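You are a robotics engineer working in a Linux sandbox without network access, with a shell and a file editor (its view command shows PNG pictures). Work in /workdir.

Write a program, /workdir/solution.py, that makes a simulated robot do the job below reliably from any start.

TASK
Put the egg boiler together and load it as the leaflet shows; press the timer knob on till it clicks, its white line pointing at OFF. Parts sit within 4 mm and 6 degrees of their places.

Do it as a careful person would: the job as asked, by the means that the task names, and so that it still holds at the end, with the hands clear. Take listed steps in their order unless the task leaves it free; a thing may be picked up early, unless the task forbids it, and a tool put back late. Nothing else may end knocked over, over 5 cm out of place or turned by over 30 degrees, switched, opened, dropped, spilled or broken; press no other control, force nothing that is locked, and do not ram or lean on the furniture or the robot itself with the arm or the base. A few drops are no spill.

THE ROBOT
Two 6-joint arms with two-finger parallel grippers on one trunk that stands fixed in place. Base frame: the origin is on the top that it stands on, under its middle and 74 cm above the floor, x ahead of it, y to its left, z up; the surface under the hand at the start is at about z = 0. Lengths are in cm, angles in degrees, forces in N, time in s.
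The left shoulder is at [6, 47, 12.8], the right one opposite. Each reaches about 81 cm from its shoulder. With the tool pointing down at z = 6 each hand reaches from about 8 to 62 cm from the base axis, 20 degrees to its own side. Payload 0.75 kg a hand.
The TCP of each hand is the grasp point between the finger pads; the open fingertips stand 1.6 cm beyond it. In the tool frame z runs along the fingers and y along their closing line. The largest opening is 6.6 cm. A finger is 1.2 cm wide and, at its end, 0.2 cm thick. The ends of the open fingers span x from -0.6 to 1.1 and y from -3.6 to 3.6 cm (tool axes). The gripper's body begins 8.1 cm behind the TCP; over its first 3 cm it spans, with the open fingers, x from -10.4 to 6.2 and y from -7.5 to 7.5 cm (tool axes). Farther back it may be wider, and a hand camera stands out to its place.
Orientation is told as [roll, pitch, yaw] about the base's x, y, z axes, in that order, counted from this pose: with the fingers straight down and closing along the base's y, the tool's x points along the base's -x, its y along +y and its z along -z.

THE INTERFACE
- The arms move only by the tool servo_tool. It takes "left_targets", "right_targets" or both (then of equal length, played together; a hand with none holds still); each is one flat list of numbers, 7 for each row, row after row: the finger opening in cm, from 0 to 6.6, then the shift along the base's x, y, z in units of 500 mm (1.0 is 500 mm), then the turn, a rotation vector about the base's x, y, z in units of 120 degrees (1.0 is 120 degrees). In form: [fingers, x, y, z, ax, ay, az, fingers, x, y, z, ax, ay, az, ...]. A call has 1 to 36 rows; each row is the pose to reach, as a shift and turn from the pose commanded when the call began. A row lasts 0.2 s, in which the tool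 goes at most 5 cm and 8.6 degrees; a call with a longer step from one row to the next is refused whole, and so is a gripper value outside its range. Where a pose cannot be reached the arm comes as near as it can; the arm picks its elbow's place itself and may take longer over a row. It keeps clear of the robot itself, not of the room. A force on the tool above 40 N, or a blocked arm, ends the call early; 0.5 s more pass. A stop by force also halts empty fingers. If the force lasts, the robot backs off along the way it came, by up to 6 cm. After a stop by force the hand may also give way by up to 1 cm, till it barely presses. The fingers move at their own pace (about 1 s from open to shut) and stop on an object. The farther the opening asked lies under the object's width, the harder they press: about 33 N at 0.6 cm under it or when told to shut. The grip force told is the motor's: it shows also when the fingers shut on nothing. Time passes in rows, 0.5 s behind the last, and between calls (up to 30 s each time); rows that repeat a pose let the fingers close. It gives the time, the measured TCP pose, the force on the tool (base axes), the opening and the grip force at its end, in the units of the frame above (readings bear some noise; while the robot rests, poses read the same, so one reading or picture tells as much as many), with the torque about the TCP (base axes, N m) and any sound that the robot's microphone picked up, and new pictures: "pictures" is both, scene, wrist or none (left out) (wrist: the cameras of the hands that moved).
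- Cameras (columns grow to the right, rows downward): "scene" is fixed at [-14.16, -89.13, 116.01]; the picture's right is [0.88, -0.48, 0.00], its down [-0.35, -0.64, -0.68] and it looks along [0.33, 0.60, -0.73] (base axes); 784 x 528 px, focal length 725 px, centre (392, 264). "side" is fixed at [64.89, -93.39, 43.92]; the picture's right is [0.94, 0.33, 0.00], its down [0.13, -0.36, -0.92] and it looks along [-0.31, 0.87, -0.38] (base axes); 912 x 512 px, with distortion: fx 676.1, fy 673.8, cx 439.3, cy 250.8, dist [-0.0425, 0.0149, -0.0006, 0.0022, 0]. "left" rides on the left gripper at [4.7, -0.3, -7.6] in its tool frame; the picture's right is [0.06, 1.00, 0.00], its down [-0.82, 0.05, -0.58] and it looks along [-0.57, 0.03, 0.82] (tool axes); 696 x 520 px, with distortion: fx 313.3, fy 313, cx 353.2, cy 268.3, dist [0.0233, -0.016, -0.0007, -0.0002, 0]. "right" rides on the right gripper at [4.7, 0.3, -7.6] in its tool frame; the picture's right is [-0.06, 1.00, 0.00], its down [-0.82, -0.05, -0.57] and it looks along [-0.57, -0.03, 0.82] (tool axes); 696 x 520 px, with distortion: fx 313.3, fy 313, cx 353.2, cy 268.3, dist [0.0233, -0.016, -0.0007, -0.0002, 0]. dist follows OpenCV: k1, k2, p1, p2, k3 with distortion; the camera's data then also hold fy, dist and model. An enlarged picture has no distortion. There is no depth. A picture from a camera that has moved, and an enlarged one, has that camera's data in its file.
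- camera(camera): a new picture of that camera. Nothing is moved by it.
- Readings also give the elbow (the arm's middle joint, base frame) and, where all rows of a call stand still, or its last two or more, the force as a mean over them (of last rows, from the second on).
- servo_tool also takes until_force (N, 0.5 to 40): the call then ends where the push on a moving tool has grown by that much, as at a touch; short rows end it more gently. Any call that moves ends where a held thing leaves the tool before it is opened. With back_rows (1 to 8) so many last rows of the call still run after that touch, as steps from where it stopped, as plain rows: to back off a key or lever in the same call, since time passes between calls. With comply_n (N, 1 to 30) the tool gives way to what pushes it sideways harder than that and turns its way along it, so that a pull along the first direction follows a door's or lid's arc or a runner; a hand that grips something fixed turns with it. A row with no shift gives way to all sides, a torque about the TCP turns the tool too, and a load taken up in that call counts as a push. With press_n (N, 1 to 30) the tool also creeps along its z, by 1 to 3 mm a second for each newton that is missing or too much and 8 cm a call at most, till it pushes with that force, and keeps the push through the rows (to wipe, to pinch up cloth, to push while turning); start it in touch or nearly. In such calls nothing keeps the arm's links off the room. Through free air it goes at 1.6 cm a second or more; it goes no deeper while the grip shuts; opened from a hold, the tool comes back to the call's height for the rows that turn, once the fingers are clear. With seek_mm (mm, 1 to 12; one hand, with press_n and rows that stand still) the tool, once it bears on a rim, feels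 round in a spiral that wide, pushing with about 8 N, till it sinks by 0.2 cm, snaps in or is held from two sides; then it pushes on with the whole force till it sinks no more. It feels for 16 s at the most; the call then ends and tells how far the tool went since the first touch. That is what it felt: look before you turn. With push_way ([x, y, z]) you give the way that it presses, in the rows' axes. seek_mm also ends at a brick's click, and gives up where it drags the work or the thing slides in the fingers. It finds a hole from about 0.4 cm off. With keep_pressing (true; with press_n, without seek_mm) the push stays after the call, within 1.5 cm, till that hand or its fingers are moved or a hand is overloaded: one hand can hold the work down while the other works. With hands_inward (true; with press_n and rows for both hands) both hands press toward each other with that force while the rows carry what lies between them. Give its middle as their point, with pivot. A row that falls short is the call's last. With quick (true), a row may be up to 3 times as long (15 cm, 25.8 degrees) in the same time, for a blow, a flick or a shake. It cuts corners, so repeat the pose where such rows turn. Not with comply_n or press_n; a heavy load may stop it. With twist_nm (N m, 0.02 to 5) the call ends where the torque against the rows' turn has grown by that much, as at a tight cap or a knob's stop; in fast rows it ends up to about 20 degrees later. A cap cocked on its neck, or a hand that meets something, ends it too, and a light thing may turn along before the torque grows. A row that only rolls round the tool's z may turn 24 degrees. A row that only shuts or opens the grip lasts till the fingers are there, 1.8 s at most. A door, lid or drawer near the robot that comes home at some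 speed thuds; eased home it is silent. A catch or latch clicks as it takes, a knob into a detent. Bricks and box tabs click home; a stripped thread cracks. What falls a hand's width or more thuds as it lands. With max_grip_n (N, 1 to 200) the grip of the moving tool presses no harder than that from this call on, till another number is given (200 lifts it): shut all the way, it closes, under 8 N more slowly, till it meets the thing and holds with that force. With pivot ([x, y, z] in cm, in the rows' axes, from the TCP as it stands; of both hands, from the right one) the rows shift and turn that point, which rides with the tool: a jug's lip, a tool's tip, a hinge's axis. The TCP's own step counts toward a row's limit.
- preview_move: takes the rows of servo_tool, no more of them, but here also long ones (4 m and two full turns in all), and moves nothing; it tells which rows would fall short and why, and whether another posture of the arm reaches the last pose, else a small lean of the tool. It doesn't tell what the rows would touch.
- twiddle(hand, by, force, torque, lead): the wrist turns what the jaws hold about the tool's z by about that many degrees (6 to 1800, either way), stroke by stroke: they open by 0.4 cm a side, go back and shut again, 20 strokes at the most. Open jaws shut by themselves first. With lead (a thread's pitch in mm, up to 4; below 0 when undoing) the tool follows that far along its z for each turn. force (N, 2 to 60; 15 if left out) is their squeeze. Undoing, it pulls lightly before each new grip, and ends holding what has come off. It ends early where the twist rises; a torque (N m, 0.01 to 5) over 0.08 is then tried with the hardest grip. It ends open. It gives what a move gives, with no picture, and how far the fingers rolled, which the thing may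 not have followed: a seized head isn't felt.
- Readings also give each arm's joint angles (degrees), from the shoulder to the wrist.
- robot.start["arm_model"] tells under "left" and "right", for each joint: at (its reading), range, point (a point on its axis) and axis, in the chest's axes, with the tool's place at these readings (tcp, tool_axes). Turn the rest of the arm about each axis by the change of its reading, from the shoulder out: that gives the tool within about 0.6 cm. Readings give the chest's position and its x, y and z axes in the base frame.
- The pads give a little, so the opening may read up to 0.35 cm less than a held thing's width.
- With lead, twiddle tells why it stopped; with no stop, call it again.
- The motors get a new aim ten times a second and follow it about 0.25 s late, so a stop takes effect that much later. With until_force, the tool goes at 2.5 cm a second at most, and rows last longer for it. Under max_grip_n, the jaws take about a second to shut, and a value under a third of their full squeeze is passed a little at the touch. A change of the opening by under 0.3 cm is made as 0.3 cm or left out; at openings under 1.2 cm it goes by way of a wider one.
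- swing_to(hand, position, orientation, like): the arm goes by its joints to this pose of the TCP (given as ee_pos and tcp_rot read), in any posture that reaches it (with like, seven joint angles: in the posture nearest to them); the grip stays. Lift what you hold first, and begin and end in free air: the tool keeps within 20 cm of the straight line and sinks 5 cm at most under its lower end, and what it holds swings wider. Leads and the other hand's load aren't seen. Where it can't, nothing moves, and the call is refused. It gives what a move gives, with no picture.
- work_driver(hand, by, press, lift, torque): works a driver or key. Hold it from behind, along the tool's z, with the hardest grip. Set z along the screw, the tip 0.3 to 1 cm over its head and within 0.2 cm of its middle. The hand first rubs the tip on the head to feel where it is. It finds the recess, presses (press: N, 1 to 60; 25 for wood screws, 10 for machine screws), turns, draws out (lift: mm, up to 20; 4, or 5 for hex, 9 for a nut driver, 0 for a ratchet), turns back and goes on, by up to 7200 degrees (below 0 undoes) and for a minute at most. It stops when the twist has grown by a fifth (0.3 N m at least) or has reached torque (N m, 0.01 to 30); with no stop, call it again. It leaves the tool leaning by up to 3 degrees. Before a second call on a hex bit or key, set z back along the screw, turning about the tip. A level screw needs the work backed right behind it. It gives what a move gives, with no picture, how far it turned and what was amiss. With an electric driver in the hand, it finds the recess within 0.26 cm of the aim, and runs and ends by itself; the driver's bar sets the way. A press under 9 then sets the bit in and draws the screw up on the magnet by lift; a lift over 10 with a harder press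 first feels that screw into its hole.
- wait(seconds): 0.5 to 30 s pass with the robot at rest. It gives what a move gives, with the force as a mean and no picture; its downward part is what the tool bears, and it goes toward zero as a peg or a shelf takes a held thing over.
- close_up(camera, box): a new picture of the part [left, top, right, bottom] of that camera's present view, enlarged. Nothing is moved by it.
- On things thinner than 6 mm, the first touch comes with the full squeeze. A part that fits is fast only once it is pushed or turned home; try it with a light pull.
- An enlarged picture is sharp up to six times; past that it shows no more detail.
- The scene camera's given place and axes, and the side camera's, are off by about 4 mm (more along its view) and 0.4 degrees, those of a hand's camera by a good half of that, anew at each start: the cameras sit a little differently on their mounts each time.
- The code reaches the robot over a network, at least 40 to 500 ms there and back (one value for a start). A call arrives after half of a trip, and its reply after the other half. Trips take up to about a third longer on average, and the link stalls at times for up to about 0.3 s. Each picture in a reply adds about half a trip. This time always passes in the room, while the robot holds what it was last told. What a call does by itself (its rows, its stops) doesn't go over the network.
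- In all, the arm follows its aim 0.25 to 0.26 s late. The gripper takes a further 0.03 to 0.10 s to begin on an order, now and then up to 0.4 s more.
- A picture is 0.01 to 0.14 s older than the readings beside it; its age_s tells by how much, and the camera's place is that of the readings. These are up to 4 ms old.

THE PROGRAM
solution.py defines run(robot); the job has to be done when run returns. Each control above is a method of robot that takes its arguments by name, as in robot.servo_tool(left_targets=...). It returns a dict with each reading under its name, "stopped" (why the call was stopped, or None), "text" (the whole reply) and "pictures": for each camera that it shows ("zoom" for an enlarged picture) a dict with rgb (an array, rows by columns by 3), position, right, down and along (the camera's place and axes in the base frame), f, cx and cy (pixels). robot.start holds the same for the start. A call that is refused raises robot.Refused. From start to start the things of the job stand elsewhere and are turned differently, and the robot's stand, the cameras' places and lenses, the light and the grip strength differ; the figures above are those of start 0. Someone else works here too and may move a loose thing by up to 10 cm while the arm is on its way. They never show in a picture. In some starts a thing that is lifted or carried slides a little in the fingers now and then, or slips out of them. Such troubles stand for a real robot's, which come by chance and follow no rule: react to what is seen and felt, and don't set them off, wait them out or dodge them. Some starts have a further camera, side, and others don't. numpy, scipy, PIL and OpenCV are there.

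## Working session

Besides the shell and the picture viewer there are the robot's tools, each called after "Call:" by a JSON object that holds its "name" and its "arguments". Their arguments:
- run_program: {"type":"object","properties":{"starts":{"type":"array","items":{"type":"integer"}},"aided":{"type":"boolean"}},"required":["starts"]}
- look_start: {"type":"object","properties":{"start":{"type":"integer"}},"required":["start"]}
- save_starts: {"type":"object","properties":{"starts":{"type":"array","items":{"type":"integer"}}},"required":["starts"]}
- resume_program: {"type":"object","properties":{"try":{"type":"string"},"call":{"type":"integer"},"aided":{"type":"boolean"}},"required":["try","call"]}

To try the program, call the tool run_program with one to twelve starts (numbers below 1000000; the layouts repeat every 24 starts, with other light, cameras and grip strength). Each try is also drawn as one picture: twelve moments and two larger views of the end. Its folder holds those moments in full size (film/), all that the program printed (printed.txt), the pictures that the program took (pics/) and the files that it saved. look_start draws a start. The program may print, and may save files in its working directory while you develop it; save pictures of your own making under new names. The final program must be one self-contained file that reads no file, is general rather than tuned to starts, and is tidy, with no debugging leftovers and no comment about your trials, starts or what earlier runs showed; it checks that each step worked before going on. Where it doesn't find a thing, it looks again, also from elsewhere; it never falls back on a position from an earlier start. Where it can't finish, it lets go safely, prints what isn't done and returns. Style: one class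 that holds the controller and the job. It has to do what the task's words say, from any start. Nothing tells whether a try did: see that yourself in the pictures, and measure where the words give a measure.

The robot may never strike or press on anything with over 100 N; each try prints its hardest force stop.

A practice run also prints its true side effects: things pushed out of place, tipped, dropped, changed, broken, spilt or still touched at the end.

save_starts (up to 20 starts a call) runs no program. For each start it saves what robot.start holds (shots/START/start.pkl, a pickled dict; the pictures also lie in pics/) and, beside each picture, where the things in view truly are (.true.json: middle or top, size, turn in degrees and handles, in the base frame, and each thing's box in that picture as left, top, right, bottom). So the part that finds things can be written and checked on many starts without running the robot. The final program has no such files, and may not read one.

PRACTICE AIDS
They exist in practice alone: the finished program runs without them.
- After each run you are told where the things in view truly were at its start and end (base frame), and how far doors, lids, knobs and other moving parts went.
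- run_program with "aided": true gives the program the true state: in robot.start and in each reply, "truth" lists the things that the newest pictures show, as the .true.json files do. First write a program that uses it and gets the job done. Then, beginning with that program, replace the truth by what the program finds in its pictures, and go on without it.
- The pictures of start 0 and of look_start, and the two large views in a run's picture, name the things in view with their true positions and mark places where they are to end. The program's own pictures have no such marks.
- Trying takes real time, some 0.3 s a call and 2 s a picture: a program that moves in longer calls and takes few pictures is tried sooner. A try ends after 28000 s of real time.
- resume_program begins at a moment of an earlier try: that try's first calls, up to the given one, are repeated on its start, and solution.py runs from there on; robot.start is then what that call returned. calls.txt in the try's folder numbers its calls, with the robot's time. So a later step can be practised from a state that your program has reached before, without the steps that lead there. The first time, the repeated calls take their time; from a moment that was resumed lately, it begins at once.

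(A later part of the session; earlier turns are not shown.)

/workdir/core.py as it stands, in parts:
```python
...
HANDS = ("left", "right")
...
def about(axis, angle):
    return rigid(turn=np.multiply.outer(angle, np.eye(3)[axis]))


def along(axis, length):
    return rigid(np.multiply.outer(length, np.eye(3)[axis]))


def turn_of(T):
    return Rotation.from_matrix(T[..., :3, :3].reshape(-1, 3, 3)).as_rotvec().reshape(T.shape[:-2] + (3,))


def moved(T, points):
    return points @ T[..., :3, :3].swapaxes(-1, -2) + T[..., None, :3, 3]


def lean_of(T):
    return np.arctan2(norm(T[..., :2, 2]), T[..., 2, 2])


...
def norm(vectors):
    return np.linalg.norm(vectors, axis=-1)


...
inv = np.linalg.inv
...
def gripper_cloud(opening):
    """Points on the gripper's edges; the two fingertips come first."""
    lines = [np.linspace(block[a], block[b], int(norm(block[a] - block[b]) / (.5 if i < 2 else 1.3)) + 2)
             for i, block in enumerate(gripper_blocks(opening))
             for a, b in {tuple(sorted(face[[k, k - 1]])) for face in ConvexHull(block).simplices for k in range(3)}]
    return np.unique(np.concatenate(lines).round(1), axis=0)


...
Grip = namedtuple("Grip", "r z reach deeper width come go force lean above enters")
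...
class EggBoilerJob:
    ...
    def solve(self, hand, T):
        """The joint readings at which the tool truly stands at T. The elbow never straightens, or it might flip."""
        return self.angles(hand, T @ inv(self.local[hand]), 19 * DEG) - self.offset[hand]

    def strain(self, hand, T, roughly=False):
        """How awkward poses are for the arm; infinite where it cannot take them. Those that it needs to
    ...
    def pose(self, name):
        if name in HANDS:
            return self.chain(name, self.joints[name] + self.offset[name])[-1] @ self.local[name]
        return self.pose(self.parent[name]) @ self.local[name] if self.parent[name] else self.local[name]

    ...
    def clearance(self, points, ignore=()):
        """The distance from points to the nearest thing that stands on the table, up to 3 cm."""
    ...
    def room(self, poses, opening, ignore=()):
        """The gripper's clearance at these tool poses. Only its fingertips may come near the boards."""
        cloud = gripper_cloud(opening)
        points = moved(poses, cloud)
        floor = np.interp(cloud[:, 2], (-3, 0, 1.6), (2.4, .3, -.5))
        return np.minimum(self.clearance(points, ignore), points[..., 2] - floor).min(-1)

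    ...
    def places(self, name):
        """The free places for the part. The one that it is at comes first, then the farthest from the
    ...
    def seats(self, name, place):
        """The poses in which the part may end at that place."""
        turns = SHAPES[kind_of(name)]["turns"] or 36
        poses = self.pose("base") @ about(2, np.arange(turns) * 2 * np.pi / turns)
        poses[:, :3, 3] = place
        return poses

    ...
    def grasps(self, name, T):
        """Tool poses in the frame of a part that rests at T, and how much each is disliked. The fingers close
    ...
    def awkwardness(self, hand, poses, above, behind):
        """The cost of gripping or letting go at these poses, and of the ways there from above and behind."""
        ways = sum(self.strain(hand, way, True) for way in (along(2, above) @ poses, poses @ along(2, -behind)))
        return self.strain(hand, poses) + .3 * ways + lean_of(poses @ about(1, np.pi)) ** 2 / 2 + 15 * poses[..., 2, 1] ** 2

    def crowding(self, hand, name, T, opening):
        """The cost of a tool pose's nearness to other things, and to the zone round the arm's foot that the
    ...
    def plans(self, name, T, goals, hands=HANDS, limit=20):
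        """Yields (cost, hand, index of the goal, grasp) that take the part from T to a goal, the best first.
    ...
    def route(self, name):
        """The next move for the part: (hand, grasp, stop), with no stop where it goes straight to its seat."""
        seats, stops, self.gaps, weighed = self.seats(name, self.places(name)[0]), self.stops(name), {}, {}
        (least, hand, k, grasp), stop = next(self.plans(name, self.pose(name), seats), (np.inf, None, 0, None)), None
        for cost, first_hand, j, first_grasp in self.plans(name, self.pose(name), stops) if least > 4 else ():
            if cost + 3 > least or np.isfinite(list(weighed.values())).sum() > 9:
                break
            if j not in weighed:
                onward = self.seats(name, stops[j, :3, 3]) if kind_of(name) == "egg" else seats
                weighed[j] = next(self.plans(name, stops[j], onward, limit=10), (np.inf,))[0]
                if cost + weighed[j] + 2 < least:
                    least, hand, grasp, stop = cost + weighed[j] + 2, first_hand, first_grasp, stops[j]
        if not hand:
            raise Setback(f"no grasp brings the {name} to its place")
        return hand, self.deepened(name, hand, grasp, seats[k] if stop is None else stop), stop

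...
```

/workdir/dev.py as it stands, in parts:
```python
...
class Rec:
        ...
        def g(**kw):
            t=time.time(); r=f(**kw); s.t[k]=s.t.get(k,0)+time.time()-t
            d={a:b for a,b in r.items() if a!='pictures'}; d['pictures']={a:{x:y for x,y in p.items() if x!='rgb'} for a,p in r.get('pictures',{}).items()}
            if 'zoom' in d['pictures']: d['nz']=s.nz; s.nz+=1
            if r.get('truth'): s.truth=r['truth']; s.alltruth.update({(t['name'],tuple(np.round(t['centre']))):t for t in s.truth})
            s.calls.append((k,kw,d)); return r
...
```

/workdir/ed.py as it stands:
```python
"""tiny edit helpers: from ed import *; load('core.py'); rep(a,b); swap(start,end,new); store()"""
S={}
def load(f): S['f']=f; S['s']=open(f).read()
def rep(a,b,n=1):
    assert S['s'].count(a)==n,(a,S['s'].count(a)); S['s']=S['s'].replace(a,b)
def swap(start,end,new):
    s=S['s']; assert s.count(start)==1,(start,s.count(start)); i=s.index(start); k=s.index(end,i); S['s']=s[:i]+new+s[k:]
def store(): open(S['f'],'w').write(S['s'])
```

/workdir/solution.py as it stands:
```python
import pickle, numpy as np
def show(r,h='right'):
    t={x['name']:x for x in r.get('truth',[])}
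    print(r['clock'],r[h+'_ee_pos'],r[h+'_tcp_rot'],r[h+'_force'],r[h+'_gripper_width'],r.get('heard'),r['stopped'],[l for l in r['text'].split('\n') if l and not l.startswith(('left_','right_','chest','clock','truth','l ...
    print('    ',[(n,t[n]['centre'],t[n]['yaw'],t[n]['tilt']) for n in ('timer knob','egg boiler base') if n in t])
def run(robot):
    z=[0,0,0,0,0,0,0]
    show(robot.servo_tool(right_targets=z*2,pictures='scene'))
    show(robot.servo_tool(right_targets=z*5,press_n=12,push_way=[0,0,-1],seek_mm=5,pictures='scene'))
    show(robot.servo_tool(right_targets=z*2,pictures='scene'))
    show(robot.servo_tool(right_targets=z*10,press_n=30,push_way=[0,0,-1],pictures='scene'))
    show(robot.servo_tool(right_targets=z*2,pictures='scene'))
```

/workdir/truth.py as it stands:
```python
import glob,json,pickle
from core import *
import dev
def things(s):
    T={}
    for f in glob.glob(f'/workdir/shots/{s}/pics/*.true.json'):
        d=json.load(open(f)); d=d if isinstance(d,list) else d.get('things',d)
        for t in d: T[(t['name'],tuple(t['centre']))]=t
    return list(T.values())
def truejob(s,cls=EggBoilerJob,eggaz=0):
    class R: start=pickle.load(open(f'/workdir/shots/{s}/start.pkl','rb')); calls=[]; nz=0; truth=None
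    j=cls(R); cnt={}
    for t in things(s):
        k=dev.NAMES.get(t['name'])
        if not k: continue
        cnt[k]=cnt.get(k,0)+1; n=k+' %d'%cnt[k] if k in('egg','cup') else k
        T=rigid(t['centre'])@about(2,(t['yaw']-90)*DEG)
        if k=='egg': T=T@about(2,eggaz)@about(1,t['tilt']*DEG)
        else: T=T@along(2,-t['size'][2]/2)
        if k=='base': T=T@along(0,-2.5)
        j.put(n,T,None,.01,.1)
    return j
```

```bash
cd /workdir; export OMP_NUM_THREADS=1; cat > /tmp/k.py <<'EOF'
import sys; sys.path.insert(0,'/workdir')
from truth import *
np.set_printoptions(suppress=True,precision=2,linewidth=170)
for s in (17,23):
    j=truejob(s,eggaz=0); n='knob'; seat=j.seats(n,j.places(n)[0])[0]; print(s,seat[:3,3],j.pose('base')[:3,3],j.pose(n)[:3,3],np.degrees(turn_of(j.pose(n))))
    G,_=j.grasps(n,seat); P=seat@G; rows=[]
    for h in HANDS:
        q=np.degrees(j.solve(h,P)); ok=np.isfinite(j.strain(h,P,True))
        w=moved(P,np.array([[0,0,-20.]]))[:,0]-j.shoulder[h]
        for i in np.nonzero(ok&(norm(w)<60.3))[0]:
            r=min(j.room(P[i],2.8,[n]),j.room(P[i]@along(2,[0,-2,-5]),3.5,[n]).min())
            if r>-.3: rows.append((-round(norm(w[i]),1),h,round(float(r),2),round(np.degrees(lean_of(P[i]@about(1,np.pi)))),q[i].round(),P[i][:3,2]))
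    rows.sort(key=lambda r:-r[0]); print(len(rows))
    for r in rows[:9]: print('  ',*r)
EOF
python3 /tmp/k.py
```

```text
17 [44.07 -1.22  3.02] [33.32  0.1   0.  ] [ 51.  -19.4   0.8] [  -0.   -0. -172.]
114
   -52.9 right -0.25 40 [38. 53. 58. 43. 58. 95.] [-0.14  0.62 -0.77]
   -54.6 right 0.17 45 [36. 58. 51. 48. 67. 85.] [-0.28  0.65 -0.71]
   -54.8 right -0.03 45 [ 36.  58.  50.  48.  68. -94.] [-0.28  0.65 -0.71]
   -55.2 right 0.03 40 [37. 58. 49. 42. 68. 90.] [-0.25  0.59 -0.77]
   -55.4 right -0.17 40 [ 38.  58.  48.  41.  68. -89.] [-0.25  0.59 -0.77]
   -55.7 right -0.17 34 [39. 58. 46. 36. 69. 95.] [-0.22  0.52 -0.83]
   -55.9 right -0.23 34 [ 39.  58.  45.  35.  70. -84.] [-0.22  0.52 -0.83]
   -56.3 right -0.25 30 [40. 59. 43. 30. 71. 99.] [-0.19  0.45 -0.87]
   -56.3 right -0.25 17 [ 54.  57.  43. -12.  68.  44.] [ 0.28  0.07 -0.96]
23 [46.92  1.49  3.02] [36.1   1.11  0.  ] [ 50.  -11.8   0.8] [ 0.  0. 28.]
33
   -56.1 left -0.25 40 [-36.  60.  44. -41.  67. -94.] [-0.2  -0.61 -0.77]
   -57.5 left -0.25 17 [-51.  60.  37.  10.  69. -35.] [ 0.28 -0.09 -0.96]
   -58.0 left -0.12 21 [-54.  62.  34.  18.  73. -59.] [ 0.35  0.01 -0.93]
   -58.1 left 0.03 45 [-34.  68.  33. -46.  78. -86.] [-0.33 -0.62 -0.71]
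   -58.1 left -0.25 17 [-52.  62.  33.  12.  73. -46.] [ 0.29 -0.04 -0.96]
   -58.2 left -0.03 45 [-34.  68.  32. -46.  79.  93.] [-0.33 -0.62 -0.71]
   -58.4 left 0.03 40 [-35.  68.  31. -40.  79. -90.] [-0.3  -0.56 -0.77]
   -58.4 left -0.25 17 [-53.  63.  31.  14.  76. 123.] [ 0.29  0.01 -0.96]
   -58.5 left -0.15 13 [-51.  64.  30.   9.  77. 135.] [ 0.23 -0.03 -0.97]
```

```bash
cd /workdir; export OMP_NUM_THREADS=1; cat > /tmp/k.py <<'EOF'
import sys; sys.path.insert(0,'/workdir')
from truth import *
np.set_printoptions(suppress=True,precision=2,linewidth=170)
j=truejob(23,eggaz=0); n='knob'; seats=j.seats(n,j.places(n)[0]); seat=seats[0]
G,_=j.grasps(n,seat); P=seat@G
for h in HANDS:
    a=j.awkwardness(h,P,3,4); rows=[]
    for i in np.nonzero(a<14)[0]:
        c=j.crowding(h,n,P[i],3.5)
        if np.isfinite(c):
            pts=moved(P[i],gripper_cloud(3.5)); g=j.clearance(pts,[n]); k=g.argmin()
            rows.append((round(a[i]+c,1),round(a[i],1),round(c,1),h,round(np.degrees(lean_of(P[i]@about(1,np.pi)))),np.degrees(j.solve(h,P[i])).round(),gripper_cloud(3.5)[k],moved(inv(j.pose('base')),pts[k][None])[0]))
    rows.sort(key=lambda r:r[0])
    for r in rows[:7]: print(*r)
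stops=j.stops(n); print(len(stops),np.unique(stops[:,:3,3].round(1),axis=0))
print([round(next(j.plans(n,s,seats,limit=20),(np.inf,))[0],1) for s in stops[::2]])
EOF
python3 /tmp/k.py
```

```text
6.3 1.3 4.9 left 45 [-34.  68.  33. -46.  78. -86.] [-10.8   1.7  -9.2] [16.94 13.99  3.62]
6.6 1.7 4.9 left 40 [-35.  68.  31. -40.  79. -90.] [ 1.4  3.4 -0.9] [8.12 2.1  6.43]
7.5 1.5 6.1 left 45 [-34.  68.  32. -46.  79.  93.] [-1.1 -3.5 -1.1] [8.06 2.21 6.8 ]
10.1 4.0 6.1 left 10 [-51.  67.  22.   7.  83. 137.] [-1.5  2.1 -1.7] [ 8.19 -1.67  6.66]
10.7 3.4 7.2 left 13 [-52.  66.  24.  11.  81. 125.] [-1.7 -2.2 -2.2] [8.08 2.2  6.96]
72 [[ 18.1  -2.9   0. ]
 [ 18.1   1.1   0. ]
 [ 18.1   5.1   0. ]
 [ 50.  -11.8   0.8]]
[inf, inf, inf, inf, inf, inf, inf, inf, inf, inf, np.float64(10.8), np.float64(10.1), np.float64(10.1), np.float64(10.1), np.float64(10.2), np.float64(10.4), np.float64(11.5), np.float64(10.6), np.float64(15.0), inf, np.float64(10.1), np.float64(10.1), np.float64(10.1), np.float64(10.2), np.float64(10.4), np.float64(11.3), np.float64(10.7), inf, np.float64(10.2), np.float64(10.2), np.float64(10.3), np.float64(10.1), np.float64(10.3), np.float64(10.4), np.float64(11.7), np.float64(10.6)]
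```

```bash
cd /workdir; export OMP_NUM_THREADS=1; cat > /tmp/e.py <<'EOF'
from ed import *
load('core.py')
rep('.sum() > 9:','.sum() > 7:'); rep('onward, limit=10)','onward, limit=14)')
store()
EOF
PYTHONPATH=/workdir python3 /tmp/e.py; printf 'import sys\nsys.path.insert(0,"/workdir")\nimport dev\ndef run(robot): dev.go(robot)\n' > solution.py; python3 t2.py 0 23 | cut -c1-200
```

```text
0 23 knob r 0.0 4>4 +0.2 (4s) STOP0 l 10.1 10>10 +0.0 (3s) | dish r 1.8 0>0 +0.5 (8s) | egg rack l 0.0 10>10 +0.7 | egg 4 l 1.9 42>53 +0.6 | egg 1 l 1.0 21>21 +0.4 | egg 2 l 0.6 2>2 +0.4 | egg 3 l 0.4
```

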